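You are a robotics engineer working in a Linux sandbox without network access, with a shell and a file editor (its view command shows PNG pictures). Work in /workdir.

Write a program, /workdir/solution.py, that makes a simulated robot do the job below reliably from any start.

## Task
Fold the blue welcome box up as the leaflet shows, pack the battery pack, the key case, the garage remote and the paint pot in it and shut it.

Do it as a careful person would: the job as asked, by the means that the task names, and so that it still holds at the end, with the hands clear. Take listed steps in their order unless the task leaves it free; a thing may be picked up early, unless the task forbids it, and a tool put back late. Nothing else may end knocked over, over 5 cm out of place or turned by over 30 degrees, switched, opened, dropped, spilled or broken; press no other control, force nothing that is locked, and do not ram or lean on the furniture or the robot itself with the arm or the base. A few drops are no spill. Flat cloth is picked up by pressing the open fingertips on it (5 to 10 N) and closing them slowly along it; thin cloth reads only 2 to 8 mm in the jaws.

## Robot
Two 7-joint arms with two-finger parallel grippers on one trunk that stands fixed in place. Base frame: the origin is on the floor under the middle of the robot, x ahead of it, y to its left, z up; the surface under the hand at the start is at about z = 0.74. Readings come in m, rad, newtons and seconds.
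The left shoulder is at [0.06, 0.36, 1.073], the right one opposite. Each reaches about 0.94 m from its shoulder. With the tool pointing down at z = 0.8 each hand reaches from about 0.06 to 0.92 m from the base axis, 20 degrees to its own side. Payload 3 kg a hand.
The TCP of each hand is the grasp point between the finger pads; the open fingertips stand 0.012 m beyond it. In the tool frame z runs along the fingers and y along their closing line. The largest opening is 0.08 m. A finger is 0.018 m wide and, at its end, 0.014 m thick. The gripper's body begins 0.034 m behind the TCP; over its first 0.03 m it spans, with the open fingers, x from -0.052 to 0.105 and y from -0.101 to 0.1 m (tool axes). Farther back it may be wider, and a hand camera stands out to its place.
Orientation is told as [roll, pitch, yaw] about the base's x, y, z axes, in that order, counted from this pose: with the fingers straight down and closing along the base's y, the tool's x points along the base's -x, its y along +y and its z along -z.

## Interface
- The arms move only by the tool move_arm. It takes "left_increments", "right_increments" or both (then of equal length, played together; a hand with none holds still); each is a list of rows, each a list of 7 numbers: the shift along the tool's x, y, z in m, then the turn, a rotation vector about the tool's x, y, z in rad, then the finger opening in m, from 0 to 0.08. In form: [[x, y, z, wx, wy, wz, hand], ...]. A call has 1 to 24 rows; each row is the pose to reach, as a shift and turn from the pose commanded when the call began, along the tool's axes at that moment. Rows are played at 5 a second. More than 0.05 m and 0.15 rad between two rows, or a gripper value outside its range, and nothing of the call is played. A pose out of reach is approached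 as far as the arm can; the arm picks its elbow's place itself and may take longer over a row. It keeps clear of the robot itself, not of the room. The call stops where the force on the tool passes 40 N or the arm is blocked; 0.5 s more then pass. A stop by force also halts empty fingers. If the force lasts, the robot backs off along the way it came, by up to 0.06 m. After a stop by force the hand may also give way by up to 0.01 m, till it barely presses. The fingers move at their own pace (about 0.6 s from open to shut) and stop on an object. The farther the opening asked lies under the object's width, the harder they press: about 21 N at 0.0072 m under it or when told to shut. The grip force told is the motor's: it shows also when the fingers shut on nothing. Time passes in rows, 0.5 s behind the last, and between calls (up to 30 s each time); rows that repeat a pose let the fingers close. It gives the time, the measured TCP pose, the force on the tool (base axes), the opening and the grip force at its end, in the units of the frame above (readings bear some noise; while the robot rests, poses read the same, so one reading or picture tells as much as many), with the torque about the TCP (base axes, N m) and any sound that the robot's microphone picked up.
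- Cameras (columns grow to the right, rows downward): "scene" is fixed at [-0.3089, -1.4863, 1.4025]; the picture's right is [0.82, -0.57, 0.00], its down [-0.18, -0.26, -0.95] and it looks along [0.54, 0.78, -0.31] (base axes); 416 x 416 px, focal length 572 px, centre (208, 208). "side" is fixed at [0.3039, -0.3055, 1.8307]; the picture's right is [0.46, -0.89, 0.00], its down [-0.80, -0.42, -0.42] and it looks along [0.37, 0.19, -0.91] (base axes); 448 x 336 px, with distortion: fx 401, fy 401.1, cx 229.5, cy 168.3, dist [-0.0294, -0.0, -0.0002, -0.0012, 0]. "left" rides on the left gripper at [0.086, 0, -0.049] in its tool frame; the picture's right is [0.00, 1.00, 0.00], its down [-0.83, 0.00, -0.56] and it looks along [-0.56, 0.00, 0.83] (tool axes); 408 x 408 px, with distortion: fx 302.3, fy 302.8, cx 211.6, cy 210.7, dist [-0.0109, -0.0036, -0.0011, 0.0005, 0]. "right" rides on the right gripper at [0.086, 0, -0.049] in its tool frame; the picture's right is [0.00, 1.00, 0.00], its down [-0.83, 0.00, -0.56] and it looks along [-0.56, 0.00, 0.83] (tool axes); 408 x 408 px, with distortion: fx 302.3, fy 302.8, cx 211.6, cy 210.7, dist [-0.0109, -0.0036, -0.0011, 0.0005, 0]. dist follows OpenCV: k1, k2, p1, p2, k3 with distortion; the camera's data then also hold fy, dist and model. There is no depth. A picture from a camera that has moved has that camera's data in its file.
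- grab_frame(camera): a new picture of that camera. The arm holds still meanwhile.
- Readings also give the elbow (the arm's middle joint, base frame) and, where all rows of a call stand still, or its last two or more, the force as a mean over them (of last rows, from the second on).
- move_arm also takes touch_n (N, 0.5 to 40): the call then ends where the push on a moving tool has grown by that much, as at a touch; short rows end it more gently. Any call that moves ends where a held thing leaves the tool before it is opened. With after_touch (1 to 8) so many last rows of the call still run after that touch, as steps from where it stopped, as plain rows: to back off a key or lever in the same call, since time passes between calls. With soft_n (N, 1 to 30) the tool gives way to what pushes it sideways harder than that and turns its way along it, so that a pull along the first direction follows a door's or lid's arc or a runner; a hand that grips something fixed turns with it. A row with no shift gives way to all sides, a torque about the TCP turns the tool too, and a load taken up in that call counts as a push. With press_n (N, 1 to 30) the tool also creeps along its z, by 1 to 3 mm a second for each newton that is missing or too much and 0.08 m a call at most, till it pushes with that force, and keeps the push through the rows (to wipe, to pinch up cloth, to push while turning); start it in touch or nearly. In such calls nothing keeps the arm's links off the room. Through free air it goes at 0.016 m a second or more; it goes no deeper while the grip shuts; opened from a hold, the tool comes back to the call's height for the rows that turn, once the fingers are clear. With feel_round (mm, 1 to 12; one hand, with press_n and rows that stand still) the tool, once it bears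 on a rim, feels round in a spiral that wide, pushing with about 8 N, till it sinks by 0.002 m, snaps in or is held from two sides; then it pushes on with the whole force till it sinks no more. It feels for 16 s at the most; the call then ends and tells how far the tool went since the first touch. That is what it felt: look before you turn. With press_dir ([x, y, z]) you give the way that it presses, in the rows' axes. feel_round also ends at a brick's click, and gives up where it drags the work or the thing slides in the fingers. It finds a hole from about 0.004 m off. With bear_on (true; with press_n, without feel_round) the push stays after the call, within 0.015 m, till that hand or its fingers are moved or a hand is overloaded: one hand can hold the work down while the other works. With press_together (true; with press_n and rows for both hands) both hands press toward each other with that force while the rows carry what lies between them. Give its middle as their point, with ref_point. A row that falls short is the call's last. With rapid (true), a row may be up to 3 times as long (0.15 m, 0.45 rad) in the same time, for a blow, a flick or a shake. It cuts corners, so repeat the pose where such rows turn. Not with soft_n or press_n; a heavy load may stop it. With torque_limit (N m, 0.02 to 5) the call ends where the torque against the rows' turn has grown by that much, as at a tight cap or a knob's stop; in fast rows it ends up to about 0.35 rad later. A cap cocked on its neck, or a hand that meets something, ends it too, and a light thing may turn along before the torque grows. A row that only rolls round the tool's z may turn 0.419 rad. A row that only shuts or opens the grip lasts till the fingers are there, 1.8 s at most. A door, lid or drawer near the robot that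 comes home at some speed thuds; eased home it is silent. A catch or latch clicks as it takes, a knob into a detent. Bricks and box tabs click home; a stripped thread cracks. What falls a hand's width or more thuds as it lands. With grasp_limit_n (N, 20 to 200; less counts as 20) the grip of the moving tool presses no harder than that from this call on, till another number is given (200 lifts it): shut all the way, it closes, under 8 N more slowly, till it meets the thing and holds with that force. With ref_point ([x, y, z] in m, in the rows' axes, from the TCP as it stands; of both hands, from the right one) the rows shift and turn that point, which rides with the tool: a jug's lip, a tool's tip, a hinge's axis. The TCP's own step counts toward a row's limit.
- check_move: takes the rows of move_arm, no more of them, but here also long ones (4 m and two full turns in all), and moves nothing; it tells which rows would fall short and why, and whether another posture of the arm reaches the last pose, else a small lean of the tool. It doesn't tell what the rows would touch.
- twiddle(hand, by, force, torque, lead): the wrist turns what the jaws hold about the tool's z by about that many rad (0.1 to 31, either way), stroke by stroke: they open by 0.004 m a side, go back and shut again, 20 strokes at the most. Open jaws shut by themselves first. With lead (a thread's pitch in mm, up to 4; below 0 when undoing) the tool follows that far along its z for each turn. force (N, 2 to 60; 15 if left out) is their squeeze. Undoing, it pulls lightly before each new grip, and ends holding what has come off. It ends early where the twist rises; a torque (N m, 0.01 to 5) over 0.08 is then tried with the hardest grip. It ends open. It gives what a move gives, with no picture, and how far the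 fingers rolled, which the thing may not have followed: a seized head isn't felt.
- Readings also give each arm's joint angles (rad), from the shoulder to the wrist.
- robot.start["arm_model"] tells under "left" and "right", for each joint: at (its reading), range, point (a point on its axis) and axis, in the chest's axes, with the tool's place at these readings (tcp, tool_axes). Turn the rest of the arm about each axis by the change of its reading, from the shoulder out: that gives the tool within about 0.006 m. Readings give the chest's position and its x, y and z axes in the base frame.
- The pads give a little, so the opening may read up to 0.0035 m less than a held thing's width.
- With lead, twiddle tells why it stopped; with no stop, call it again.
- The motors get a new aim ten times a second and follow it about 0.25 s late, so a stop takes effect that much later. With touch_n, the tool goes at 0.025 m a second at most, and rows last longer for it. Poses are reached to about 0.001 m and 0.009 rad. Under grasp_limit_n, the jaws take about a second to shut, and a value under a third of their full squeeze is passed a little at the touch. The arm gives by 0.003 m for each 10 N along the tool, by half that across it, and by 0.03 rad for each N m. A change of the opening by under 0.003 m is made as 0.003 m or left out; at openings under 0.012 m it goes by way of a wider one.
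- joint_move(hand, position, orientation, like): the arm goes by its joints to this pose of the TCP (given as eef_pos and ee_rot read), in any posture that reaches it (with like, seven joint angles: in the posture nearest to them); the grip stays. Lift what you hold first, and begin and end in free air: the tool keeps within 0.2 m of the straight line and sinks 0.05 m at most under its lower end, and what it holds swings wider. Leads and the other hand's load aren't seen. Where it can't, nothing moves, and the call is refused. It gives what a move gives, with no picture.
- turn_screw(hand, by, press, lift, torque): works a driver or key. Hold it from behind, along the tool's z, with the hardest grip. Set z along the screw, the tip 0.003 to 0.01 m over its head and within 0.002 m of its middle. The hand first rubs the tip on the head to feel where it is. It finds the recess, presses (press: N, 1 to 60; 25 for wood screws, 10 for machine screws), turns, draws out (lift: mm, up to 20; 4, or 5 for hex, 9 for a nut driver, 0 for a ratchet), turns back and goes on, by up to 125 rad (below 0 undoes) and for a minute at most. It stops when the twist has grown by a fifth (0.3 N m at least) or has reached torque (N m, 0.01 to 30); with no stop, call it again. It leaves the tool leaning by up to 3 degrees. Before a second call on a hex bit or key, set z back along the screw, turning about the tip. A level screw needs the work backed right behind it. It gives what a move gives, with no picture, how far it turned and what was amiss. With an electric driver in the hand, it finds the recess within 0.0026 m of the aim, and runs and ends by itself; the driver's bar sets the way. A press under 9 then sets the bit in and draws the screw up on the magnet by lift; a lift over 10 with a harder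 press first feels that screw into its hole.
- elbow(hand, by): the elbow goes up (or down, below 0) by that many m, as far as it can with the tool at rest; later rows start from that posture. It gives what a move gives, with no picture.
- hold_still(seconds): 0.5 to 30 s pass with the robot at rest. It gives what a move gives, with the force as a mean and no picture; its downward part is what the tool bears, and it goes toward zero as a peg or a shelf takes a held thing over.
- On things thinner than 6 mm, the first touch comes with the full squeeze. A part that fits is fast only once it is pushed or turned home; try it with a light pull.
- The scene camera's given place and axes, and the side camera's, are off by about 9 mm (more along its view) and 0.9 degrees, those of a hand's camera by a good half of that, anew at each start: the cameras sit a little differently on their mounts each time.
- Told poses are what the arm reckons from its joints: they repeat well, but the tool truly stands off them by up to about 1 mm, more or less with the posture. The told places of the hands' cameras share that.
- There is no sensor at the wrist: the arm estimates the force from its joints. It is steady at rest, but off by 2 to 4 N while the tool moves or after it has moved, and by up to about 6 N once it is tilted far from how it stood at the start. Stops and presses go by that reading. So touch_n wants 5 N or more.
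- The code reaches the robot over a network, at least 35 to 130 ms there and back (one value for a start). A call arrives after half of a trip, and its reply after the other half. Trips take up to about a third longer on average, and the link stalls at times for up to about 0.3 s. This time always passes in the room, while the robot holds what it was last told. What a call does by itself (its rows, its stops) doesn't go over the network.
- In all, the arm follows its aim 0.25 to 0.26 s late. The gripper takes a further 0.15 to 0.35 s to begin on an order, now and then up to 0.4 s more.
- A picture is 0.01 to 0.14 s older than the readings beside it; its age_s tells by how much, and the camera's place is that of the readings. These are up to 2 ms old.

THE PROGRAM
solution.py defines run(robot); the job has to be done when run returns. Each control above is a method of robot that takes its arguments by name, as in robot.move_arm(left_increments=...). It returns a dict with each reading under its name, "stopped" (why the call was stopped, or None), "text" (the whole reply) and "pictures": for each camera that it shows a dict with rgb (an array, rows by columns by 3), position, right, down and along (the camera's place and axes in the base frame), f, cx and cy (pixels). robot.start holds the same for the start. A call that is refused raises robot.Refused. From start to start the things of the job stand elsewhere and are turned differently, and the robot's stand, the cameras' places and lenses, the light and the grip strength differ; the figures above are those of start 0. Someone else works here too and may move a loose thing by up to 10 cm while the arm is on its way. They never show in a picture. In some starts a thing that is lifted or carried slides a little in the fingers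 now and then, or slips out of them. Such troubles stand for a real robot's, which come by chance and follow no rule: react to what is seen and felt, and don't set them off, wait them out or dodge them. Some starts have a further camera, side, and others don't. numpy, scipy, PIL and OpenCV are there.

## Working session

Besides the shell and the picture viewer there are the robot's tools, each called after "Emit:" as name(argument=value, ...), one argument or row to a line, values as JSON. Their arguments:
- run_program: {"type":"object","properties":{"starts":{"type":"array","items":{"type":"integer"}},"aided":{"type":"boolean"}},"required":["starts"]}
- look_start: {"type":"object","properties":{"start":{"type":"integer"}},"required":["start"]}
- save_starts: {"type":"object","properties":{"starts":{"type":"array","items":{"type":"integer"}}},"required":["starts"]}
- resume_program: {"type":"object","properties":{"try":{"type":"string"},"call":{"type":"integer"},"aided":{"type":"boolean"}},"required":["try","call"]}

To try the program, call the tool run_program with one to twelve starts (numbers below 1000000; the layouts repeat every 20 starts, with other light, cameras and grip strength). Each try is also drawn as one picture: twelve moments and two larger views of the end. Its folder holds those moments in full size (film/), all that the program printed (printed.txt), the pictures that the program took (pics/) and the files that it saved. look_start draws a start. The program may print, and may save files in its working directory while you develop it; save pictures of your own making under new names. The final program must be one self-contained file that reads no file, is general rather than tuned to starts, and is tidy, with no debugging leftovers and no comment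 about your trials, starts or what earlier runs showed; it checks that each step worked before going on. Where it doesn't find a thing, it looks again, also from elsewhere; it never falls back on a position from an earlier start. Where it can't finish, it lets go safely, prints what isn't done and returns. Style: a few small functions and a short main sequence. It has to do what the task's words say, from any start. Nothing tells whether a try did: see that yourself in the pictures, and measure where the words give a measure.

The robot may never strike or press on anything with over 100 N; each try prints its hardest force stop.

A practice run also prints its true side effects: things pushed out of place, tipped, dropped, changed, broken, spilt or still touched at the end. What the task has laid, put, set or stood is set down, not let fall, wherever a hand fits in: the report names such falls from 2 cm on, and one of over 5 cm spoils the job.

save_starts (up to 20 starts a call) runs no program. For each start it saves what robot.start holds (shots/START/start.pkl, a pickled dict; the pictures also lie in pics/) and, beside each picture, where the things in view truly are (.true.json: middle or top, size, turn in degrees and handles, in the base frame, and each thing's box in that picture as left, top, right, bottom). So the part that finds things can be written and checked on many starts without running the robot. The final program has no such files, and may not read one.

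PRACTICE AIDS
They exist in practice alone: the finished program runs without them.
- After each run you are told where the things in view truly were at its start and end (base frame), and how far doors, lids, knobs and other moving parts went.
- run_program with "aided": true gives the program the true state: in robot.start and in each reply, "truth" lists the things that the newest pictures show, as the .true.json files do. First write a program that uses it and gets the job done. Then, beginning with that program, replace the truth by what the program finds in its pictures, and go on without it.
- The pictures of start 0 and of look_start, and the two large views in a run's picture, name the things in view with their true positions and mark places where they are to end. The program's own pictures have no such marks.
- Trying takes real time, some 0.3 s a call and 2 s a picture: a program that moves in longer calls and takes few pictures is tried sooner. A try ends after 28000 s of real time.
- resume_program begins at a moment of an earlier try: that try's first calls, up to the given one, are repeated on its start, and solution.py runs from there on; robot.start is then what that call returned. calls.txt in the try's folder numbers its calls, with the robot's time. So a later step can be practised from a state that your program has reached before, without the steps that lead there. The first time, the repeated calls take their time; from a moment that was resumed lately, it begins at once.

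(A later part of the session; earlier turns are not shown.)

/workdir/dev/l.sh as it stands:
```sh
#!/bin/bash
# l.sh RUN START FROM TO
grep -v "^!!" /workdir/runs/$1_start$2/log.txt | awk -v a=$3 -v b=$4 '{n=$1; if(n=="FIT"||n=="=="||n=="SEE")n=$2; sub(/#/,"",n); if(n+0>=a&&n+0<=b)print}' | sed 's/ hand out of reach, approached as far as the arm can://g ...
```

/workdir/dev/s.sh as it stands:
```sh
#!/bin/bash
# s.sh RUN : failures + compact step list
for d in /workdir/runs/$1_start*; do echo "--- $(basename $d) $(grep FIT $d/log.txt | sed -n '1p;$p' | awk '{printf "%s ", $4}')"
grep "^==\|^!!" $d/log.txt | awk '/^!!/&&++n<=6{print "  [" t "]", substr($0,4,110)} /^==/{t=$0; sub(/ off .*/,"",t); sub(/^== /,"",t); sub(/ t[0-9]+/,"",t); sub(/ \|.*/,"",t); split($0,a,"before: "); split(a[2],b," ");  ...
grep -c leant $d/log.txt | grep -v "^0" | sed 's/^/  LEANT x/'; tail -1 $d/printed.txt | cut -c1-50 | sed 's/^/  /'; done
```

Emit:
run_program(
  starts=[30,23,22,27,21,29],
  aided=true,
)

```text
start 30: the program ran to its end; ended at 619 s after 422 calls; force stops 7, the hardest at 54 N; side effects: none; picture: runs/053_start30/film.png
truly, at the start (base frame, m): blue welcome box middle [0.449, 0.132, 0.741], turned 176.0 degrees; battery pack middle [0.546, 0.408, 0.748], turned -93.0 degrees; blue welcome box inside top [0.449, 0.13, 0.743], turned 176.0 degrees; key case middle [0.395, -0.321, 0.749], turned 96.0 degrees; garage remote middle [0.576, -0.31, 0.748], turned 22.0 degrees; paint pot middle [0.604, 0.49, 0.75], turned 6.0 degrees; blue welcome box left lid wing middle [0.539, -0.114, 0.741], turned to 0.0 degrees (shut 90.0, open 0.0); blue welcome box lid middle [0.433, -0.104, 0.741], turned to 0.0 degrees (shut 90.0, open 0.0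); blue welcome box lid flap middle [0.426, -0.215, 0.741], turned to 0.0 degrees (shut 90.0, open 0.0); blue welcome box left back ear middle [0.556, 0.004, 0.741], turned to 0.0 degrees (shut 90.0, open 0.0); blue welcome box inner wall middle [0.461, 0.306, 0.741], turned to 0.0 degrees (shut 90.0, open 0.0); blue welcome box back wall middle [0.441, 0.011, 0.741], turned to -0.0 degrees (shut 90.0, open 0.0); blue welcome box wall top middle [0.459, 0.279, 0.741], turned to -0.0 degrees (shut 90.0, open 0.0); blue welcome box front wall middle [0.457, 0.252, 0.741], turned to -0.0 degrees (shut 90.0, open 0.0); blue welcome box right lid wing middle [0.327, -0.1, 0.741], turned to 0.0 degrees (shut 90.0, open 0.0); blue welcome box left front ear middle [0.573, 0.246, 0.741], turned to -0.0 degrees (shut 90.0, open 0.0)
truly, at the end (base frame, m): blue welcome box middle [0.409, 0.199, 0.742], turned -171.0 degrees; battery pack middle [0.546, 0.408, 0.748], turned -93.0 degrees; blue welcome box inside top [0.409, 0.198, 0.743], turned -171.0 degrees; key case middle [0.426, -0.467, 0.749], turned 90.0 degrees; garage remote middle [0.654, -0.39, 0.748], turned -1.0 degrees; paint pot middle [0.604, 0.49, 0.75], turned 6.0 degrees; blue welcome box wall top middle [0.395, 0.292, 0.79], turned to 89.7 degrees (shut 90.0, open 0.0); blue welcome box inner wall middle [0.395, 0.288, 0.766], turned to 89.5 degrees (shut 90.0, open 0.0); blue welcome box front wall middle [0.394, 0.295, 0.766], turned to 89.4 degrees (shut 90.0, open 0.0); blue welcome box right front ear middle [0.333, 0.282, 0.766], turned to 89.6 degrees (shut 90.0, open 0.0); blue welcome box left front ear middle [0.457, 0.301, 0.766], turned to 89.6 degrees (shut 90.0, open 0.0); blue welcome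 box right side middle [0.318, 0.185, 0.766], turned to 89.1 degrees (shut 90.0, open 0.0); blue welcome box left side middle [0.5, 0.213, 0.766], turned to 89.1 degrees (shut 90.0, open 0.0); blue welcome box lid flap middle [0.462, -0.144, 0.742], turned to 0.1 degrees (shut 90.0, open 0.0); blue welcome box lid middle [0.445, -0.034, 0.741], turned to 0.0 degrees (shut 90.0, open 0.0); blue welcome box right back ear middle [0.359, 0.097, 0.766], turned to 88.8 degrees (shut 90.0, open 0.0)
truly, parts that move: blue welcome box left lid wing turns from 90 (shut) to 0 (open) degrees: 0 at the start, 0 to 37 on the way, 7.4 at the end; blue welcome box lid turns from 90 (shut) to 0 (open) degrees: 0 at the start, -0.4 to 2.3 on the way, 0 at the end; blue welcome box lid flap turns from 90 (shut) to 0 (open) degrees: 0 at the start, 0 to 0.1 on the way, 0.1 at the end; blue welcome box left back ear turns from 90 (shut) to 0 (open) degrees: 0 at the start, 0 to 168.5 on the way, 86.7 at the end; blue welcome box inner wall turns from 90 (shut) to 0 (open) degrees: 0 at the start, 0 to 109 on the way, 89.5 at the end; blue welcome box back wall turns from 90 (shut) to 0 (open) degrees: -0 at the start, -0.3 to 0.4 on the way, -0.1 at the end; blue welcome box wall top turns from 90 (shut) to 0 (open) degrees: -0 at the start, -0 to 89.7 on the way, 89.7 at the end; blue welcome box front wall turns from 90 (shut) to 0 (open) degrees: -0 at the start, -0.2 to 90.6 on the way, 89.4 at the end
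Could not fold the walls: stopped in row 7 (right hand): the force on the tool passed its limit at 40 N (the readings are from after the stop); the commanded pose is now the measured one.
Could not fold the walls: stopped in row 8 (right hand): the force on the tool passed its limit at 40 N (the readings are from after the stop); the commanded pose is now the measured one.
Could not fold the walls: stopped in row 9 (right hand): the force on the tool passed its limit at 40 N (the readings are from after the stop); the commanded pose is now the measured one.
Could not slide the box aside: stopped in row 4 (left hand): the force on the tool passed its limit at 48 N (the readings are from after the stop); the commanded pose is now the measured one.
Could not slide the box aside: stopped in row 4 (left hand): the force on the tool passed its limit at 51 N (the readings are from after the stop); the commanded pose is now the measured one.
Could not slide the box aside: stopped in row 3 (left hand): the force on the tool passed its limit at 40 N (the readings are from after the stop); the commanded pose is now the measured one.
Could not slide the box aside: stopped in row 4 (left hand): the force on the tool passed its limit at 54 N (the readings are from after the stop); the commanded pose is now the measured one.
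Not done: slide the box aside, fold the flap, fold the near wing, fold the far wing, slide the box back, pack the battery pack, pack the key case, pack the garage remote, pack the paint pot, crease the back wall, shut the lid

start 23: the program ran to its end; ended at 449 s after 299 calls; force stops 4, the hardest at 44 N; side effects: none; picture: runs/053_start23/film.png
truly, at the start (base frame, m): blue welcome box middle [0.435, 0.02, 0.741], turned 0.0 degrees; battery pack middle [0.683, 0.533, 0.748], turned 87.0 degrees; blue welcome box inside top [0.435, 0.022, 0.743], turned 0.0 degrees; key case middle [0.373, -0.235, 0.749], turned 16.0 degrees; garage remote middle [0.552, -0.288, 0.748], turned -37.0 degrees; paint pot middle [0.472, 0.527, 0.75], turned 44.0 degrees; blue welcome box lid middle [0.436, 0.256, 0.741], turned to 0.0 degrees (shut 90.0, open 0.0); blue welcome box right lid wing middle [0.542, 0.259, 0.741], turned to 0.0 degrees (shut 90.0, open 0.0); blue welcome box back wall middle [0.436, 0.141, 0.741], turned to -0.0 degrees (shut 90.0, open 0.0); blue welcome box lid flap middle [0.436, 0.367, 0.741], turned to 0.0 degrees (shut 90.0, open 0.0); blue welcome box right back ear middle [0.551, 0.14, 0.741], turned to 0.0 degrees (shut 90.0, open 0.0); blue welcome box left lid wing middle [0.33, 0.26, 0.741], turned to 0.0 degrees (shut 90.0, open 0.0); blue welcome box left back ear middle [0.32, 0.141, 0.741], turned to 0.0 degrees (shut 90.0, open 0.0); blue welcome box front wall middle [0.435, -0.101, 0.741], turned to -0.0 degrees (shut 90.0, open 0.0); blue welcome box wall top middle [0.435, -0.128, 0.741], turned to -0.0 degrees (shut 90.0, open 0.0); blue welcome box right front ear middle [0.551, -0.103, 0.741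], turned to -0.0 degrees (shut 90.0, open 0.0)
truly, at the end (base frame, m): blue welcome box middle [0.44, 0.018, 0.741], turned 2.0 degrees; battery pack middle [0.683, 0.533, 0.748], turned 87.0 degrees; blue welcome box inside top [0.44, 0.019, 0.743], turned 2.0 degrees; key case middle [0.437, -0.394, 0.749], turned 91.0 degrees; garage remote middle [0.552, -0.288, 0.748], turned -37.0 degrees; paint pot middle [0.472, 0.527, 0.75], turned 44.0 degrees; blue welcome box inner wall middle [0.445, -0.096, 0.793], turned to 61.7 degrees (shut 90.0, open 0.0); blue welcome box wall top middle [0.446, -0.116, 0.776], turned to 44.4 degrees (shut 90.0, open 0.0); blue welcome box front wall middle [0.445, -0.097, 0.757], turned to 40.7 degrees (shut 90.0, open 0.0); blue welcome box right front ear middle [0.527, -0.07, 0.778], turned to 92.8 degrees (shut 90.0, open 0.0); blue welcome box left front ear middle [0.36, -0.078, 0.779], turned to 92.7 degrees (shut 90.0, open 0.0); blue welcome box left back ear middle [0.349, 0.116, 0.776], turned to 69.8 degrees (shut 90.0, open 0.0); blue welcome box right back ear middle [0.522, 0.124, 0.776], turned to 69.6 degrees (shut 90.0, open 0.0); blue welcome box back wall middle [0.435, 0.138, 0.742], turned to 0.0 degrees (shut 90.0, open 0.0); blue welcome box right side middle [0.546, 0.022, 0.76], turned to 51.4 degrees (shut 90.0, open 0.0); blue welcome box left side middle [0.333, 0.013, 0.76], turned to 50.9 degrees (shut 90.0, open 0.0)
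truly, parts that move: blue welcome box lid turns from 90 (shut) to 0 (open) degrees: 0 at the start, -0.3 to 0.5 on the way, -0.1 at the end; blue welcome box right lid wing turns from 90 (shut) to 0 (open) degrees: 0 at the start, 0 to 0.2 on the way, 0.2 at the end; blue welcome box back wall turns from 90 (shut) to 0 (open) degrees: -0 at the start, -2.1 to 1.1 on the way, 0 at the end; blue welcome box lid flap turns from 90 (shut) to 0 (open) degrees: 0 at the start, 0 to 0.7 on the way, 0.7 at the end; blue welcome box right back ear turns from 90 (shut) to 0 (open) degrees: 0 at the start, 0 to 168.6 on the way, 69.6 at the end; blue welcome box left lid wing turns from 90 (shut) to 0 (open) degrees: 0 at the start, 0 to 0.2 on the way, 0.2 at the end; blue welcome box left back ear turns from 90 (shut) to 0 (open) degrees: 0 at the start, -0.1 to 168.7 on the way, 69.8 at the end; blue welcome box front wall turns from 90 (shut) to 0 (open) degrees: -0 at the start, -0.2 to 90 on the way, 40.7 at the end
Could not fold the walls: stopped in row 7 (left hand): the force on the tool passed its limit at 40 N (the readings are from after the stop); the commanded pose is now the measured one.
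Could not fold the walls: stopped in row 10 (left hand): the force on the tool passed its limit at 40 N (the readings are from after the stop); the commanded pose is now the measured one.
Could not fold the walls: stopped in row 8 (right hand): the force on the tool passed its limit at 43 N (the readings are from after the stop); the commanded pose is now the measured one.
Could not fold the walls: stopped in row 4 (left hand): the force on the tool passed its limit at 44 N (the readings are from after the stop); the commanded pose is now the measured one.
Not done: fold the walls, crease the wings, slide the box aside, fold the flap, fold the near wing, fold the far wing, slide the box back, pack the battery pack, pack the key case, pack the garage remote, pack the paint pot, crease the back wall, shut the lid

start 22: the program ran to its end; ended at 778 s after 558 calls; force stops 1, the hardest at 40 N; side effects: none; picture: runs/053_start22/film.png
truly, at the start (base frame, m): blue welcome box middle [0.536, -0.156, 0.741], turned 19.0 degrees; battery pack middle [0.406, 0.264, 0.748], turned -141.0 degrees; blue welcome box inside top [0.535, -0.155, 0.743], turned 19.0 degrees; key case middle [0.595, -0.515, 0.749], turned -62.0 degrees; garage remote middle [0.467, -0.418, 0.748], turned -132.0 degrees; paint pot middle [0.5, 0.294, 0.75], turned 164.0 degrees; blue welcome box right lid wing middle [0.557, 0.105, 0.741], turned to 0.0 degrees (shut 90.0, open 0.0); blue welcome box left front ear middle [0.467, -0.31, 0.741], turned to -0.0 degrees (shut 90.0, open 0.0); blue welcome box inner wall middle [0.594, -0.321, 0.741], turned to 0.0 degrees (shut 90.0, open 0.0); blue welcome box wall top middle [0.585, -0.296, 0.741], turned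 to -0.0 degrees (shut 90.0, open 0.0); blue welcome box right back ear middle [0.605, -0.005, 0.741], turned to 0.0 degrees (shut 90.0, open 0.0); blue welcome box front wall middle [0.576, -0.27, 0.741], turned to -0.0 degrees (shut 90.0, open 0.0); blue welcome box lid middle [0.458, 0.067, 0.741], turned to 0.0 degrees (shut 90.0, open 0.0); leaflet middle [0.819, -0.098, 0.873], turned -94.0 degrees; blue welcome box lid flap middle [0.422, 0.172, 0.741], turned to 0.0 degrees (shut 90.0, open 0.0); blue welcome box back wall middle [0.496, -0.042, 0.741], turned to -0.0 degrees (shut 90.0, open 0.0)
truly, at the end (base frame, m): blue welcome box middle [0.504, -0.062, 0.741], turned 2.0 degrees; battery pack middle [0.465, -0.021, 0.751], turned -89.0 degrees; blue welcome box inside top [0.504, -0.06, 0.743], turned 2.0 degrees; key case middle [0.543, -0.096, 0.752], turned -88.0 degrees; garage remote middle [0.548, -0.094, 0.769], turned -179.0 degrees; paint pot middle [0.541, 0.401, 0.75], turned 168.0 degrees; blue welcome box wall top middle [0.507, -0.156, 0.79], turned to 86.9 degrees (shut 90.0, open 0.0); blue welcome box right side middle [0.596, -0.059, 0.766], turned to 88.9 degrees (shut 90.0, open 0.0); blue welcome box right front ear middle [0.57, -0.154, 0.766], turned to 89.6 degrees (shut 90.0, open 0.0); blue welcome box inner wall middle [0.507, -0.152, 0.766], turned to 92.3 degrees (shut 90.0, open 0.0); blue welcome box front wall middle [0.507, -0.159, 0.766], turned to 89.4 degrees (shut 90.0, open 0.0); blue welcome box left front ear middle [0.444, -0.157, 0.766], turned to 89.6 degrees (shut 90.0, open 0.0); blue welcome box lid flap middle [0.495, 0.276, 0.758], turned to 56.9 degrees (shut 90.0, open 0.0); blue welcome box right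 back ear middle [0.567, 0.033, 0.766], turned to 89.2 degrees (shut 90.0, open 0.0); blue welcome box left side middle [0.412, -0.065, 0.766], turned to 88.9 degrees (shut 90.0, open 0.0); blue welcome box left back ear middle [0.437, 0.03, 0.766], turned to 88.9 degrees (shut 90.0, open 0.0)
truly, parts that move: blue welcome box right lid wing turns from 90 (shut) to 0 (open) degrees: 0 at the start, 0 to 172 on the way, 91.9 at the end; blue welcome box left front ear turns from 90 (shut) to 0 (open) degrees: -0 at the start, -0 to 168.7 on the way, 89.6 at the end; blue welcome box inner wall turns from 90 (shut) to 0 (open) degrees: 0 at the start, -1.5 to 109.2 on the way, 92.3 at the end; blue welcome box wall top turns from 90 (shut) to 0 (open) degrees: -0 at the start, -0 to 92.2 on the way, 86.9 at the end; blue welcome box right back ear turns from 90 (shut) to 0 (open) degrees: 0 at the start, 0 to 168.8 on the way, 89.2 at the end; blue welcome box front wall turns from 90 (shut) to 0 (open) degrees: -0 at the start, -0.2 to 90.7 on the way, 89.4 at the end; blue welcome box lid turns from 90 (shut) to 0 (open) degrees: 0 at the start, -0.3 to 1.9 on the way, -0 at the end; blue welcome box lid flap turns from 90 (shut) to 0 (open) degrees: 0 at the start, 0 to 110.3 on the way, 56.9 at the end
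Could not pack the key case: stopped in row 3 (right hand): the held thing left the tool; the commanded pose is now the measured one.
Could not pack the key case: stopped in row 3 (right hand): the held thing left the tool; the commanded pose is now the measured one.
Could not pack the garage remote: stopped in row 6 (right hand): the held thing left the tool; the commanded pose is now the measured one.
Could not pack the garage remote: stopped in row 4 (right hand): the force on the tool passed its limit at 40 N (the readings are from after the stop); the commanded pose is now the measured one.
Could not pack the garage remote: stopped in row 7 (right hand): the force on the tool changed by as much as was asked; the commanded pose now lies on the row's line, as far along as the tool got.
Could not pack the garage remote: the garage remote is no longer where it was.
Not done: pack the garage remote, pack the paint pot, crease the back wall, shut the lid

start 27: the program ran to its end; ended at 699 s after 483 calls; force stops 0; side effects: none; picture: runs/053_start27/film.png
truly, at the start (base frame, m): blue welcome box middle [0.459, -0.01, 0.741], turned 19.0 degrees; battery pack middle [0.46, 0.401, 0.748], turned -21.0 degrees; blue welcome box inside top [0.458, -0.009, 0.743], turned 19.0 degrees; key case middle [0.446, -0.398, 0.749], turned -136.0 degrees; garage remote middle [0.717, -0.285, 0.748], turned -100.0 degrees; paint pot middle [0.631, 0.151, 0.75], turned 167.0 degrees; leaflet middle [0.792, 0.065, 0.873], turned -96.0 degrees; blue welcome box inner wall middle [0.517, -0.175, 0.741], turned to 0.0 degrees (shut 90.0, open 0.0); blue welcome box wall top middle [0.508, -0.15, 0.741], turned to -0.0 degrees (shut 90.0, open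 0.0); blue welcome box front wall middle [0.499, -0.124, 0.741], turned to -0.0 degrees (shut 90.0, open 0.0); blue welcome box left front ear middle [0.39, -0.164, 0.741], turned to -0.0 degrees (shut 90.0, open 0.0); blue welcome box right back ear middle [0.528, 0.141, 0.741], turned to 0.0 degrees (shut 90.0, open 0.0); blue welcome box right front ear middle [0.609, -0.088, 0.741], turned to -0.0 degrees (shut 90.0, open 0.0); blue welcome box right side middle [0.568, 0.028, 0.741], turned to 0.0 degrees (shut 90.0, open 0.0); blue welcome box right lid wing middle [0.48, 0.251, 0.741], turned to 0.0 degrees (shut 90.0, open 0.0); blue welcome box left side middle [0.35, -0.049, 0.741], turned to 0.0 degrees (shut 90.0, open 0.0)
truly, at the end (base frame, m): blue welcome box middle [0.46, 0.001, 0.742], turned -3.0 degrees; battery pack middle [0.464, 0.394, 0.748], turned -91.0 degrees; blue welcome box inside top [0.46, 0.002, 0.743], turned -3.0 degrees; key case middle [0.446, -0.398, 0.749], turned -136.0 degrees; garage remote middle [0.717, -0.285, 0.748], turned -100.0 degrees; paint pot middle [0.669, 0.382, 0.75], turned 107.0 degrees; blue welcome box lid flap middle [0.475, 0.338, 0.758], turned to 58.8 degrees (shut 90.0, open 0.0); blue welcome box left lid wing middle [0.384, 0.244, 0.76], turned to 90.4 degrees (shut 90.0, open 0.0); blue welcome box lid middle [0.471, 0.237, 0.741], turned to 0.0 degrees (shut 90.0, open 0.0); blue welcome box right lid wing middle [0.557, 0.236, 0.76], turned to 91.7 degrees (shut 90.0, open 0.0); blue welcome box wall top middle [0.455, -0.093, 0.79], turned to 86.6 degrees (shut 90.0, open 0.0); blue welcome box front wall middle [0.455, -0.096, 0.766], turned to 89.4 degrees (shut 90.0, open 0.0); blue welcome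 box inner wall middle [0.455, -0.089, 0.766], turned to 92.5 degrees (shut 90.0, open 0.0); blue welcome box right front ear middle [0.518, -0.096, 0.766], turned to 89.6 degrees (shut 90.0, open 0.0); blue welcome box left front ear middle [0.393, -0.09, 0.766], turned to 89.6 degrees (shut 90.0, open 0.0); blue welcome box back wall middle [0.465, 0.121, 0.742], turned to -0.0 degrees (shut 90.0, open 0.0)
truly, parts that move: blue welcome box inner wall turns from 90 (shut) to 0 (open) degrees: 0 at the start, -1.6 to 110.4 on the way, 92.5 at the end; blue welcome box wall top turns from 90 (shut) to 0 (open) degrees: -0 at the start, -0 to 87.6 on the way, 86.6 at the end; blue welcome box front wall turns from 90 (shut) to 0 (open) degrees: -0 at the start, -0.1 to 90.7 on the way, 89.4 at the end; blue welcome box left front ear turns from 90 (shut) to 0 (open) degrees: -0 at the start, -0 to 168.6 on the way, 89.6 at the end; blue welcome box right back ear turns from 90 (shut) to 0 (open) degrees: 0 at the start, 0 to 168.1 on the way, 86.2 at the end; blue welcome box right front ear turns from 90 (shut) to 0 (open) degrees: -0 at the start, -0 to 168.9 on the way, 89.6 at the end; blue welcome box right side turns from 90 (shut) to 0 (open) degrees: 0 at the start, 0 to 91.9 on the way, 89 at the end; blue welcome box right lid wing turns from 90 (shut) to 0 (open) degrees: 0 at the start, 0 to 172 on the way, 91.7 at the end
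Could not pack the battery pack: the battery pack is no longer where it was.
Could not pack the battery pack: the battery pack is no longer where it was.
Could not pack the battery pack: the battery pack is no longer where it was.
Could not pack the battery pack: the battery pack is no longer where it was.
Not done: pack the battery pack, pack the key case, pack the garage remote, pack the paint pot, crease the back wall, shut the lid

start 21: the program ran to its end; ended at 739 s after 481 calls; force stops 0; side effects: none; picture: runs/053_start21/film.png
truly, at the start (base frame, m): blue welcome box middle [0.469, -0.068, 0.741], turned 3.0 degrees; battery pack middle [0.46, 0.355, 0.748], turned -77.0 degrees; blue welcome box inside top [0.469, -0.066, 0.743], turned 3.0 degrees; key case middle [0.52, -0.384, 0.749], turned -168.0 degrees; garage remote middle [0.6, -0.301, 0.748], turned 93.0 degrees; paint pot middle [0.775, 0.292, 0.75], turned 152.0 degrees; blue welcome box inner wall middle [0.478, -0.243, 0.741], turned to 0.0 degrees (shut 90.0, open 0.0); blue welcome box wall top middle [0.477, -0.216, 0.741], turned to -0.0 degrees (shut 90.0, open 0.0); blue welcome box right front ear middle [0.591, -0.184, 0.741], turned to -0.0 degrees (shut 90.0, open 0.0); blue welcome box right lid wing middle [0.562, 0.177, 0.741], turned to 0.0 degrees (shut 90.0, open 0.0); blue welcome box front wall middle [0.475, -0.189, 0.741], turned to -0.0 degrees (shut 90.0, open 0.0); blue welcome box right back ear middle [0.578, 0.058, 0.741], turned to 0.0 degrees (shut 90.0, open 0.0); leaflet middle [0.801, -0.032, 0.873], turned -99.0 degrees; blue welcome box left front ear middle [0.36, -0.196, 0.741], turned to -0.0 degrees (shut 90.0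, open 0.0); blue welcome box lid middle [0.456, 0.168, 0.741], turned to 0.0 degrees (shut 90.0, open 0.0); blue welcome box lid flap middle [0.451, 0.279, 0.741], turned to 0.0 degrees (shut 90.0, open 0.0)
truly, at the end (base frame, m): blue welcome box middle [0.482, -0.04, 0.741], turned 0.0 degrees; battery pack middle [0.442, 0.004, 0.751], turned -90.0 degrees; blue welcome box inside top [0.482, -0.038, 0.743], turned 0.0 degrees; key case middle [0.523, -0.075, 0.752], turned -91.0 degrees; garage remote middle [0.522, 0.007, 0.751], turned 179.0 degrees; blue welcome box wall top middle [0.482, -0.133, 0.79], turned to 86.1 degrees (shut 90.0, open 0.0); blue welcome box front wall middle [0.482, -0.136, 0.766], turned to 89.4 degrees (shut 90.0, open 0.0); blue welcome box inner wall middle [0.482, -0.129, 0.766], turned to 93.0 degrees (shut 90.0, open 0.0); blue welcome box lid flap middle [0.482, -0.125, 0.768], turned to 86.4 degrees (shut 90.0, open 0.0); blue welcome box right front ear middle [0.544, -0.133, 0.766], turned to 89.6 degrees (shut 90.0, open 0.0); blue welcome box left front ear middle [0.419, -0.133, 0.766], turned to 89.6 degrees (shut 90.0, open 0.0); blue welcome box lid middle [0.481, -0.032, 0.788], turned to 93.3 degrees (shut 90.0, open 0.0); blue welcome box right lid wing middle [0.568, -0.035, 0.769], turned to 91.3 degrees (shut 90.0, open 0.0); blue welcome box left lid wing middle [0.395, -0.036, 0.769], turned to 90.1 degrees (shut 90.0, open 0.0); blue welcome box right side middle [0.573, -0.039, 0.766], turned to 89.3 degrees (shut 90.0, open 0.0); blue welcome box left side middle [0.39, -0.04, 0.766], turned to 89.3 degrees (shut 90.0, open 0.0)
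truly, parts that move: blue welcome box inner wall turns from 90 (shut) to 0 (open) degrees: 0 at the start, -1.5 to 110.2 on the way, 93 at the end; blue welcome box wall top turns from 90 (shut) to 0 (open) degrees: -0 at the start, -0 to 93.2 on the way, 86.1 at the end; blue welcome box right front ear turns from 90 (shut) to 0 (open) degrees: -0 at the start, -0 to 168.7 on the way, 89.6 at the end; blue welcome box right lid wing turns from 90 (shut) to 0 (open) degrees: 0 at the start, 0 to 172 on the way, 91.3 at the end; blue welcome box front wall turns from 90 (shut) to 0 (open) degrees: -0 at the start, -0.1 to 90.7 on the way, 89.4 at the end; blue welcome box right back ear turns from 90 (shut) to 0 (open) degrees: 0 at the start, 0 to 168.4 on the way, 89.6 at the end; blue welcome box left front ear turns from 90 (shut) to 0 (open) degrees: -0 at the start, -0 to 168.8 on the way, 89.6 at the end; blue welcome box lid turns from 90 (shut) to 0 (open) degrees: 0 at the start, -0.3 to 93.3 on the way, 93.3 at the end
The box is folded, packed and shut.

start 29: the program ran to its end; ended at 546 s after 377 calls; force stops 4, the hardest at 47 N; side effects: none; picture: runs/053_start29/film.png
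truly, at the start (base frame, m): blue welcome box middle [0.466, 0.065, 0.741], turned -25.0 degrees; battery pack middle [0.426, 0.471, 0.748], turned -173.0 degrees; blue welcome box inside top [0.466, 0.067, 0.743], turned -25.0 degrees; key case middle [0.642, -0.305, 0.749], turned 54.0 degrees; garage remote middle [0.715, -0.151, 0.748], turned 21.0 degrees; paint pot middle [0.521, 0.499, 0.75], turned -73.0 degrees; blue welcome box left lid wing middle [0.469, 0.327, 0.741], turned to 0.0 degrees (shut 90.0, open 0.0); blue welcome box lid middle [0.564, 0.28, 0.741], turned to 0.0 degrees (shut 90.0, open 0.0); blue welcome box lid flap middle [0.61, 0.381, 0.741], turned to 0.0 degrees (shut 90.0, open 0.0); blue welcome box right front ear middle [0.52, -0.094, 0.741], turned to -0.0 degrees (shut 90.0, open 0.0); blue welcome box front wall middle [0.415, -0.045, 0.741], turned to -0.0 degrees (shut 90.0, open 0.0); blue welcome box wall top middle [0.404, -0.07, 0.741], turned to -0.0 degrees (shut 90.0, open 0.0); blue welcome box inner wall middle [0.393, -0.094, 0.741], turned to 0.0 degrees (shut 90.0, open 0.0); blue welcome box right side middle [0.571, 0.017, 0.741], turned to 0.0 degrees (shut 90.0, open 0.0); blue welcome box left back ear middle [0.41, 0.222, 0.741], turned to 0.0 degrees (shut 90.0, open 0.0); blue welcome box back wall middle [0.516, 0.175, 0.741], turned to -0.0 degrees (shut 90.0, open 0.0)
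truly, at the end (base frame, m): blue welcome box middle [0.409, -0.197, 0.742], turned -9.0 degrees; battery pack middle [0.407, 0.519, 0.748], turned -90.0 degrees; blue welcome box inside top [0.409, -0.195, 0.743], turned -9.0 degrees; key case middle [0.642, -0.305, 0.749], turned 54.0 degrees; garage remote middle [0.715, -0.151, 0.748], turned 21.0 degrees; paint pot middle [0.521, 0.499, 0.75], turned -73.0 degrees; blue welcome box wall top middle [0.395, -0.29, 0.79], turned to 89.5 degrees (shut 90.0, open 0.0); blue welcome box inner wall middle [0.395, -0.286, 0.766], turned to 89.7 degrees (shut 90.0, open 0.0); blue welcome box front wall middle [0.394, -0.293, 0.766], turned to 89.4 degrees (shut 90.0, open 0.0); blue welcome box left front ear middle [0.333, -0.28, 0.766], turned to 89.6 degrees (shut 90.0, open 0.0); blue welcome box right front ear middle [0.456, -0.299, 0.766], turned to 89.6 degrees (shut 90.0, open 0.0); blue welcome box left side middle [0.318, -0.183, 0.766], turned to 89.1 degrees (shut 90.0, open 0.0); blue welcome box right side middle [0.499, -0.211, 0.766], turned to 89.1 degrees (shut 90.0, open 0.0); blue welcome box lid flap middle [0.46, 0.146, 0.742], turned to 0.1 degrees (shut 90.0, open 0.0); blue welcome box lid middle [0.444, 0.036, 0.741], turned to 0.1 degrees (shut 90.0, open 0.0); blue welcome box left back ear middle [0.358, -0.095, 0.766], turned to 89.1 degrees (shut 90.0, open 0.0)
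truly, parts that move: blue welcome box left lid wing turns from 90 (shut) to 0 (open) degrees: 0 at the start, 0 to 37.1 on the way, 8.2 at the end; blue welcome box lid turns from 90 (shut) to 0 (open) degrees: 0 at the start, -0.3 to 1.3 on the way, 0.1 at the end; blue welcome box lid flap turns from 90 (shut) to 0 (open) degrees: 0 at the start, 0 to 0.1 on the way, 0.1 at the end; blue welcome box right front ear turns from 90 (shut) to 0 (open) degrees: -0 at the start, -0 to 169.1 on the way, 89.6 at the end; blue welcome box front wall turns from 90 (shut) to 0 (open) degrees: -0 at the start, -0.2 to 90.7 on the way, 89.4 at the end; blue welcome box wall top turns from 90 (shut) to 0 (open) degrees: -0 at the start, -0 to 92.6 on the way, 89.5 at the end; blue welcome box inner wall turns from 90 (shut) to 0 (open) degrees: 0 at the start, -1.6 to 111 on the way, 89.7 at the end; blue welcome box right side turns from 90 (shut) to 0 (open) degrees: 0 at the start, 0 to 91.9 on the way, 89.1 at the end
Could not make room: stopped in row 7 (left hand): the held thing left the tool; the commanded pose is now the measured one.
Could not slide the box aside: stopped in row 4 (right hand): the force on the tool passed its limit at 43 N (the readings are from after the stop); the commanded pose is now the measured one.
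Could not slide the box aside: stopped in row 4 (right hand): the force on the tool passed its limit at 47 N (the readings are from after the stop); the commanded pose is now the measured one.
Could not slide the box aside: stopped in row 4 (right hand): the force on the tool passed its limit at 46 N (the readings are from after the stop); the commanded pose is now the measured one.
Could not slide the box aside: stopped in row 4 (right hand): the force on the tool passed its limit at 47 N (the readings are from after the stop); the commanded pose is now the measured one.
Not done: slide the box aside, fold the flap, fold the near wing, fold the far wing, slide the box back, pack the battery pack, pack the key case, pack the garage remote, pack the paint pot, crease the back wall, shut the lid
```

```bash
cd /workdir; dev/s.sh 053 | cut -c1-130
```

```text
--- 053_start21 468.9,-67.9,3.1 481.8,-39.7,0.1 
  END #481 gap 45#180 wall 567#461 j6 -0.1 0.04
  The box is folded, packed and shut.
--- 053_start22 535.3,-155.0,19.2 503.5,-60.9,1.6 
  [#412 pack the key case] #422 stopped in row 3 (right hand): the held thing left the tool; the commanded pose is now the measure
  [#412 pack the key case] #446 stopped in row 3 (right hand): the held thing left the tool; the commanded pose is now the measure
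  [#476 pack the garage remote] #487 stopped in row 6 (right hand): the held thing left the tool; the commanded pose is now the me
  [#476 pack the garage remote] #514 stopped in row 4 (right hand): the force on the tool passed its limit at 40 N (the readings a
  [#476 pack the garage remote] #516 stopped in row 2 (right hand): the force on the tool changed by as much as was asked; the com
  [#476 pack the garage remote] #537 stopped in row 7 (right hand): the force on the tool changed by as much as was asked; the com
  END #558 gap 50#187 wall 497#291 j6 -0.06 -0.09
  Not done: pack the garage remote, pack the paint p
--- 053_start23 436.6,19.9,0.0 437.2,24.1,3.0 
  [#137 fold the walls] #144 stopped in row 7 (left hand): the force on the tool passed its limit at 40 N (the readings are from a
  [#137 fold the walls] #163 stopped in row 10 (left hand): the force on the tool passed its limit at 40 N (the readings are from 
  [#137 fold the walls] #258 stopped in row 8 (right hand): the force on the tool passed its limit at 43 N (the readings are from 
  [#137 fold the walls] #296 stopped in row 4 (left hand): the force on the tool passed its limit at 44 N (the readings are from a
  END #299 gap 46#200 wall 479#1 j6 -0.01 -0.02
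  Not done: fold the walls, crease the wings, slide 
--- 053_start27 458.5,-10.0,19.5 459.2,0.5,-2.6 
  [#362 pack the battery pack] #374 the battery pack is no longer where it was -0.24,-0.13,-0.01,2.67,-0.00,0.61,-1.81 -0.19,-0.28
  [#362 pack the battery pack] #409 the battery pack is no longer where it was -0.09,-0.17,-0.01,2.71,0.00,0.60,-1.67 0.12,-0.27,0
  [#362 pack the battery pack] #445 the battery pack is no longer where it was -0.10,-0.17,-0.00,2.71,0.01,0.60,-1.68 0.14,-0.27,-
  [#362 pack the battery pack] #481 the battery pack is no longer where it was -0.10,-0.17,0.01,2.71,0.01,0.60,-1.68 0.12,-0.27,0.
  END #483 gap 39#239 wall 543#13 j6 -0.12 0.03
  Not done: pack the battery pack, pack the key case
--- 053_start29 465.9,65.4,-24.6 408.0,-196.4,-8.7 
  [#16 make room] #27 stopped in row 7 (left hand): the held thing left the tool; the commanded pose is now the measured one -0.
  [#273 slide the box aside] #289 stopped in row 4 (right hand): the force on the tool passed its limit at 43 N (the readings are 
  [#273 slide the box aside] #318 stopped in row 4 (right hand): the force on the tool passed its limit at 47 N (the readings are 
  [#273 slide the box aside] #346 stopped in row 4 (right hand): the force on the tool passed its limit at 46 N (the readings are 
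  [#273 slide the box aside] #374 stopped in row 4 (right hand): the force on the tool passed its limit at 47 N (the readings are 
  END #377 gap 32#238 wall 565#59 j6 0.01 -0.02
  Not done: slide the box aside, fold the flap, fold
--- 053_start30 448.5,131.5,-3.8 408.1,198.4,8.8 
  [#154 fold the walls] #161 stopped in row 7 (right hand): the force on the tool passed its limit at 40 N (the readings are from 
  [#154 fold the walls] #182 stopped in row 8 (right hand): the force on the tool passed its limit at 40 N (the readings are from 
  [#154 fold the walls] #203 stopped in row 9 (right hand): the force on the tool passed its limit at 40 N (the readings are from 
  [#321 slide the box aside] #336 stopped in row 4 (left hand): the force on the tool passed its limit at 48 N (the readings are f
  [#321 slide the box aside] #363 stopped in row 4 (left hand): the force on the tool passed its limit at 51 N (the readings are f
  [#321 slide the box aside] #390 stopped in row 3 (left hand): the force on the tool passed its limit at 40 N (the readings are f
  END #422 gap 43#241 wall 516#355 j6 0.03 -0.03
  Not done: slide the box aside, fold the flap, fold
```

```bash
cd /workdir && echo "--23"; dev/l.sh 053 23 137 145; echo ...; dev/l.sh 053 23 158 164; echo ...; dev/l.sh 053 23 178 262; echo "--29"; dev/l.sh 053 29 273 291
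```

```text
--23
 FIT #137 True 429.9,62.4,-5.2 err 1.1,0.0,-0.0 254/261 185/221 lfe=89(89) lbe=88 rfe=90(89) rbe=89
== #137 t196 fold the walls off 0.0,0.2,-0.1 -0.1,1.3,0.3 | before: gap 136#131 wall 479#124 j6 0.39,0.12
  #140 bear L[22,25,-3 d1.0,-0.4,7.0 F-1,3,16 g80]
  #141 bear L[22,25,-5 d1.0,-0.4,9.2 F-3,4,24 g80]
  #144 push_side R[-90,-92,38 d0.0,0.0,0.0 F-1,2,1 g80] @435.4,60.7,-2.8 stopped in row 7 (left hand): the force on the tool passed its limit at 40 N 
  #145 let_go L[24,24,4 d0.1,0.1,0.0 F1,0,2 g80]
...
  #160 bear L[22,25,-3 d0.5,1.1,7.1 F-6,3,21 g80]
  #163 push_side R[-77,-93,50 d0.0,0.0,0.0 F-1,1,1 g80] lbe=89 ls=1 rbe=89 @446.6,56.9,2.0 stopped in row 10 (left hand): the force on the tool passed its limit at 40 N 
  #164 let_go L[26,26,5 d-0.5,-1.2,0.0 F0,0,2 g80]
...
 FIT #178 True 447.6,57.7,2.2 err 0.8,0.8,0.2 277/284 183/228 lf=4(0) lfe=90(90) lbe=88 rfe=89(89) rbe=89
  #181 bear L[22,25,-3 d0.7,-0.0,7.0 F-4,4,19 g80]
  #182 bear L[22,25,-4 d0.7,-0.1,8.3 F-5,5,22 g80]
  #185 push_side R[-17,-92,46 d0.5,0.8,1.9 F-0,-0,7 g80] lfe=91 ls=89 @450.3,55.6,3.3
  #186 push_side R[-17,-92,42 d2.5,0.8,4.8 F3,0,13 g79] ls=92
  #187 raise_sides R[-67,-92,57 d0.5,0.6,0.4 F1,2,-1 g80] lfe=90 ls=46
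  #188 lift R[-67,-92,85 d0.3,0.2,-1.0 F-0,1,1 g80] L[22,25,85 d0.0,-0.1,0.0 F-0,1,-0 g80] @449.5,55.7,3.2
 FIT #193 True 450.4,56.3,3.3 err 0.9,0.5,0.2 260/261 201/227 lf=3(0) ls=45(46) lfe=90(90) lbe=90 rfe=90(89) rbe=87
  #196 bear L[-22,25,-3 d0.1,-0.0,7.1 F-4,3,21 g80]
  #199 push_side R[17,-92,46 d0.5,1.2,4.3 F-1,1,9 g80] rfe=88 rs=85
  #200 push_side R[17,-92,42 d-0.0,1.8,7.5 F-6,2,17 g79] rfe=89 rs=86
  #201 lift L[-22,25,85 d-0.0,0.5,-0.8 F-2,1,-0 g80] rs=92 @453.7,54.4,3.5
 FIT #204 True 454.1,53.8,3.6 err 0.4,-0.5,-0.0 213/220 lf=-0(0) ls=45(46) lfe=90(90) lbe=90 rs=91(92) rfe=90(89) rbe=88(89)
  #207 join_sides L[0,93,38 d0.4,-1.3,6.5 F-2,1,22 g77] lbe=93 lfe=87 ls=88 @455.9,55.0,2.7
  #208 lift R[13,-89,70 d0.2,-0.8,-0.3 F-1,2,1 g80] ls=90 rs=88
  #211 raise_sides R[0,-92,41 d0.2,1.6,7.4 F-5,2,18 g79] lfe=89 rfe=91
  #212 raise_sides R[0,-92,41 d1.2,1.1,5.8 F-4,0,16 g72] ls=92 rs=89
  #213 lift L[0,93,85 d0.8,0.7,-0.7 F1,-0,-1 g80] lbe=89 rbe=87
  #216 bear L[0,86,-4 d0.9,-0.1,7.2 F-4,4,21 g14]
  #217 lift R[0,-92,85 d-0.0,-0.6,-0.5 F-1,1,0 g72] lfe=88 ls=86 rfe=89 rs=86
 FIT #220 True 456.5,55.6,3.2 err 0.9,1.0,0.3 169/170 lf=-0 ls=86(86) lfe=89(88) lbe=90(90) rs=86(86) rfe=89(89) rbe=88(87)
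  #223 feel_edge R[0,-214,1 d-0.1,0.2,0.0 F-1,2,1 g0]
  #224 feel_edge R[0,-212,1 d0.3,0.2,0.0 F-1,1,1 g0]
  #225 feel_edge R[0,-207,1 d0.5,-3.5,-0.2 F1,-7,1 g0]
  #226 curl_front R[0,-151,83 d0.6,-1.3,1.1 F-0,-2,3 g0] fw=40 iw=14 wt=33
  #227 curl_front R[0,-218,36 d0.1,0.2,0.3 F-1,2,0 g0] fw=15 iw=1 wt=12
 FIT #232 True 456.5,54.9,3.1 err 0.6,0.3,0.3 165/169 fw=16(15) wt=13(12) lf=-0 ls=86(87) lfe=89 lbe=90(90) rs=86(86) rfe=89(89) rbe=88(87)
  #235 roll_front R[0,-121,76 d-0.3,0.3,1.8 F-1,-0,5 g32] fw=65 iw=12 wt=54
  #236 roll_front R[0,-90,56 d-0.1,0.6,2.5 F0,2,5 g32] fw=86 lfe=90 rfe=90 wt=74
  #237 roll_front R[0,-94,24 d0.0,1.7,3.3 F-1,4,7 g32] fw=88 iw=74 ls=88 rfe=89 rs=88 wt=79
  #238 latch_front R[0,-94,28 d-0.3,0.3,-0.5 F-2,2,-1 g9] fw=90 iw=111 wt=69 @456.2,53.5,2.9
  #239 latch_front R[0,-94,28 d-0.3,0.7,0.0 F0,2,-2 g9]
  #240 bear R[0,-94,-2 d2.4,0.5,9.1 F-1,-2,20 g9] iw=106 wt=75
  #241 bear R[0,-94,-4 d2.4,0.6,11.1 F-3,-4,27 g9]
  #242 latch_front R[0,-94,24 d-0.8,-0.1,0.1 F1,0,0 g30] iw=103 wt=76
  #243 latch_front R[0,-94,28 d-0.3,0.5,-0.6 F3,3,-2 g9] bw=1 iw=105 wt=75
  #244 latch_front R[0,-94,28 d-0.3,0.4,-1.0 F2,2,-2 g10]
  #245 bear R[0,-94,-2 d2.0,0.1,9.0 F-2,-3,20 g10] bw=0
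  #246 bear R[0,-94,-4 d2.1,0.0,11.1 F-4,-4,25 g10] iw=104 wt=76
  #247 latch_front R[0,-94,24 d-0.6,0.2,0.6 F-2,1,1 g30] iw=102 wt=77
  #248 latch_front R[0,-94,28 d0.0,0.5,-0.6 F-1,3,-3 g9] iw=104 wt=76
  #249 latch_front R[0,-94,28 d0.0,0.6,-0.3 F-1,3,-3 g10]
  #250 bear R[0,-94,-2 d2.9,0.3,11.5 F-1,-5,26 g9]
  #251 latch_front R[0,-94,24 d-0.1,-0.5,0.4 F1,1,0 g30] iw=101 wt=78
  #252 latch_front R[0,-94,28 d-0.5,0.5,-0.8 F2,3,-3 g9] iw=103
  #253 latch_front R[0,-94,28 d-0.6,0.2,-1.7 F2,1,-2 g10]
  #254 bear R[0,-94,-2 d2.5,0.0,12.1 F-3,-3,27 g10]
  #255 latch_front R[0,-94,24 d-0.9,-0.4,0.0 F0,1,-0 g30] iw=101
  #256 latch_front R[0,-94,28 d-0.8,0.5,-0.4 F1,3,-4 g9] bw=1 iw=103 wt=77
  #257 latch_front R[0,-94,28 d-0.7,0.2,-1.6 F1,1,-2 g9]
  #258 bear R[1,-94,24 d0.0,0.0,0.0 F-1,1,-1 g9] bw=0 stopped in row 8 (right hand): the force on the tool passed its limit at 43 N 
  #259 let_go L[-1,83,3 d0.4,0.4,0.7 F-0,1,5 g25] iw=105 wt=75
  #260 let_go R[1,-94,24 d-0.4,0.2,-0.0 F-1,-1,0 g46] fw=88 iw=77 lbe=74 ls=85 rbe=60 rfe=90 rs=84 wt=46 @444.5,36.4,0.3
  #261 lift L[-1,83,130 d-0.5,0.3,-1.1 F0,-1,0 g46] R[1,-94,130 d-1.2,0.4,-0.1 F-1,2,-1 g47] bw=-2 fw=86 iw=75 lbe=75 ls=84 rbe=70 rfe=89 wt=45 @438.8,31.8,2.3
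  #262 hover L[-10,306,440 d-0.3,-0.1,-0.7 F1,0,1 g80] R[-35,-153,440 d-0.4,1.8,-0.2 F-1,1,0 g80] fw=51 iw=56 lfe=87 rfe=86 wt=36
--29
 FIT #273 True 457.8,59.2,-8.8  187/187 204/209 fw=88(89) wt=86(82) iw=94(97) ls=88(89) lfe=87(90) lbe=92 llw=8(8) rs=89 rfe=88(90) rbe=89 rlw=9(7)
== #273 t400 slide the box aside off 0.2,0.6,-0.1 -0.1,-0.6,-0.0 | before: gap 150#255 wall 565#255 j6 0.01,0.27
  #277 slide R[0,-94,25 d-0.0,0.5,-0.5 F0,2,1 g9] iw=98 @457.4,59.5,-8.5
  #278 slide R[0,-94,25 d-0.3,0.1,-0.5 F2,2,2 g9] @409.0,-196.9,-9.1
  #279 slide R[0,-94,25 d-0.3,0.1,-0.5 F2,2,2 g40] wt=81
 FIT #286 True 408.9,-196.3,-9.1  174/176 197/202 fw=88(90) wt=86(81) iw=94(98) ls=88 lfe=87(90) lbe=92 llw=8(8) rs=89(89) rfe=88(90) rbe=90 rlw=9(8)
  #289 bear R[1,-90,52 d0.0,0.0,0.0 F1,-1,4 g80] iw=91 wt=88 stopped in row 4 (right hand): the force on the tool passed its limit at 43 N 
  #290 let_go L[0,340,170 d-0.0,0.1,0.0 F-1,1,-1 g80]
  #291 let_go R[1,-90,52 d0.0,0.0,0.0 F0,-0,5 g80]
```

```bash
cd /workdir && for d in runs/050_start2[06] runs/052_start23 runs/053_start{21,22,27,29,30}; do echo "-- $d"; awk '/^==.*fold the walls/{f=1} /join_sides/{f=0} f&&/^ FIT/{printf " FIT %s\n", $4} f&&/bear|press|push_side/{print}' $d/log.txt | cut -c1-110 | sed 's/ g[0-9]*\]/]/; s/l[fb]e=[0-9]* //g; s/r[fb]e=[0-9]* //g' | grep -v ",4[23] d" | head -12; grep -B1 "^==.*fold the walls" $d/log.txt | head -1 | awk '{print " before", $4}'; done
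```

```text
-- runs/050_start20
  #157 press L[22,25,-6 d1.0,-0.2,10.7 F-5,3,22]
  #160 push_side R[-17,-94,46 d3.6,0.5,6.2 F2,-2,12] ls=81 @538.1,-83.1,-1.1
  #161 push_side R[-17,-94,41 d5.6,0.6,9.3 F6,-2,15] ls=84
 FIT 536.9,-80.9,-1.2
  #170 press L[-22,25,-7 d0.2,0.1,10.9 F-7,5,22]
  #173 push_side R[16,-94,46 d1.1,0.8,2.5 F2,-1,5] rs=88 @537.4,-83.6,-1.4
  #174 push_side R[16,-94,41 d0.4,0.6,5.7 F-4,-1,12] rs=90
 FIT 539.3,-82.4,-1.0
 before 532.1,-79.8,-2.8
-- runs/050_start26
  #117 press L[22,24,-7 d1.0,0.1,10.8 F-4,5,28]
  #120 push_side R[-91,-96,35 d0.0,0.0,0.0 F2,-0,-0] @436.5,-21.4,8.0 stopped in row 6 (left hand): the fo
 FIT 437.6,-20.7,8.1
 FIT 437.4,-20.4,8.1
  #143 press L[22,24,-7 d0.5,-0.7,11.1 F-4,7,26]
  #146 push_side R[-16,-96,46 d0.5,-0.3,1.0 F-1,-0,7] ls=91 @438.8,-22.5,8.5
  #147 push_side R[-16,-96,41 d0.9,-0.1,4.4 F-1,-3,16]
 FIT 439.1,-21.2,8.5
  #157 press L[-22,24,-7 d-0.1,-0.4,11.0 F-4,7,28]
  #160 push_side R[17,-96,46 d0.3,0.8,3.1 F1,-0,7] rs=87
  #161 push_side R[17,-96,41 d-0.7,0.8,6.2 F-5,-1,15] rs=89
 FIT 441.8,-21.9,8.9
 before 430.6,-20.9,6.0
-- runs/052_start23
  #151 bear L[22,25,-3 d0.3,0.3,6.9 F-5,4,18]
  #152 bear L[22,25,-5 d0.3,0.2,8.8 F-6,5,23]
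  #155 push_side R[-17,-93,47 d-0.4,-0.0,1.1 F-1,1,4] ls=90 @430.9,79.4,-5.3
 FIT 431.8,79.5,-5.3
  #165 bear L[-22,25,-3 d-0.1,-0.3,6.9 F-6,3,17]
  #166 bear L[-22,25,-5 d-0.1,-0.3,8.7 F-7,4,23]
  #169 push_side R[16,-93,47 d-0.4,0.7,2.3 F1,2,7] rs=88
 FIT 433.9,78.1,-5.1
 before 430.0,80.7,-5.8
-- runs/053_start21
  #161 bear L[22,25,-3 d0.3,0.4,7.2 F-6,5,16]
  #162 bear L[22,25,-5 d0.4,0.3,9.6 F-7,6,21]
  #163 bear L[22,25,-6 d0.4,0.2,10.4 F-8,7,23]
  #166 push_side R[-17,-92,46 d-0.2,-0.1,2.4 F-1,1,5] ls=89 @484.0,-40.8,0.6
  #167 push_side R[-17,-92,41 d1.9,0.2,5.0 F2,-0,13] ls=92
 FIT 483.4,-40.6,0.5
  #176 bear L[-22,25,-3 d0.4,-0.9,7.2 F-6,5,17]
  #177 bear L[-22,25,-5 d0.5,-1.0,9.1 F-7,6,22]
  #180 push_side R[17,-92,46 d0.4,0.6,1.8 F2,1,4] rs=89 @483.5,-41.6,0.2
  #181 push_side R[17,-92,41 d-0.6,0.8,4.8 F-3,-0,12] rs=91
 FIT 484.5,-42.2,0.4
 before 481.4,-39.5,-0.1
-- runs/053_start22
  #182 bear L[22,25,-3 d-0.2,-0.3,6.8 F-4,4,16]
  #183 bear L[22,25,-5 d-0.1,-0.4,9.2 F-6,6,22]
  #186 push_side R[-16,-95,46 d1.8,0.8,4.5 F1,-0,8] ls=84 @508.5,-62.7,1.6
  #187 push_side R[-16,-95,41 d4.4,0.8,7.0 F5,0,12] ls=88
 FIT 506.9,-61.7,1.6
  #197 bear L[-22,25,-3 d0.1,0.4,7.1 F-4,5,17]
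  #198 bear L[-22,25,-5 d0.1,0.3,9.1 F-5,6,22]
  #201 push_side R[17,-95,46 d0.9,-0.4,1.8 F1,-0,4] rs=89 @507.7,-63.3,1.3
  #202 push_side R[17,-95,41 d0.7,0.2,5.4 F-3,-1,12]
 FIT 508.1,-62.5,1.6
 before 502.5,-60.4,0.1
-- runs/053_start27
  #159 bear L[22,24,-3 d0.2,-0.5,6.8 F-3,3,19]
  #160 bear L[22,24,-5 d0.3,-0.5,8.4 F-4,4,22]
  #163 push_side R[-16,-94,46 d0.8,0.4,2.2 F1,-0,8] ls=88 @463.4,-1.5,-2.1
 FIT 462.7,-0.6,-2.0
  #174 bear L[-22,24,-3 d0.6,0.2,7.3 F-3,3,19]
  #175 bear L[-22,24,-5 d0.7,0.2,8.6 F-4,3,22]
  #178 push_side R[17,-94,46 d1.4,0.2,2.5 F-1,0,5] rs=88
 FIT 465.0,-1.7,-1.7
 before 460.3,-0.0,-2.7
-- runs/053_start29
  #164 bear L[22,26,-2 d0.7,0.7,6.7 F-6,1,17]
  #165 bear L[22,26,-4 d0.7,0.8,8.7 F-8,2,23]
  #168 push_side R[-16,-92,46 d0.9,0.6,2.8 F-2,2,5] ls=88 @454.3,60.0,-8.3
  #169 push_side R[-16,-92,41 d3.1,1.4,5.2 F4,1,14] ls=91
 FIT 453.7,61.0,-8.4
  #178 bear L[-22,26,-3 d0.8,0.1,7.2 F-7,1,19]
  #179 bear L[-22,26,-4 d0.8,0.1,8.6 F-9,1,25]
  #182 push_side R[17,-92,46 d0.8,0.7,2.4 F3,1,6] rs=88
  #183 push_side R[17,-92,41 d-0.1,1.7,5.5 F-1,1,12] rs=90
 FIT 455.1,60.1,-8.3
 before 452.0,61.7,-9.1
-- runs/053_start30
  #157 bear R[22,25,-3 d0.5,0.4,6.8 F-3,2,17]
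  #158 bear R[22,25,-5 d0.5,0.4,8.7 F-4,2,22]
  #161 push_side L[-87,-95,41 d0.0,0.0,0.0 F0,-1,0] @447.9,1.0,6.8 stopped in row 7 (right hand): the forc
 FIT 447.6,1.0,6.9
 FIT 447.1,0.8,6.9
  #178 bear R[22,25,-3 d0.1,-0.6,7.1 F-6,3,19]
  #179 bear R[22,25,-5 d0.1,-0.6,8.5 F-7,3,21]
  #182 push_side L[-86,-93,41 d0.0,0.0,0.0 F-0,-3,0] @454.3,3.0,4.4 stopped in row 8 (right 
 FIT 453.8,2.8,4.5
 FIT 453.8,2.9,4.5
  #199 bear R[22,25,-3 d0.9,-0.2,7.2 F-5,1,18]
  #200 bear R[22,25,-5 d0.9,-0.2,8.9 F-7,2,23]
 before 440.5,-1.2,9.2
```

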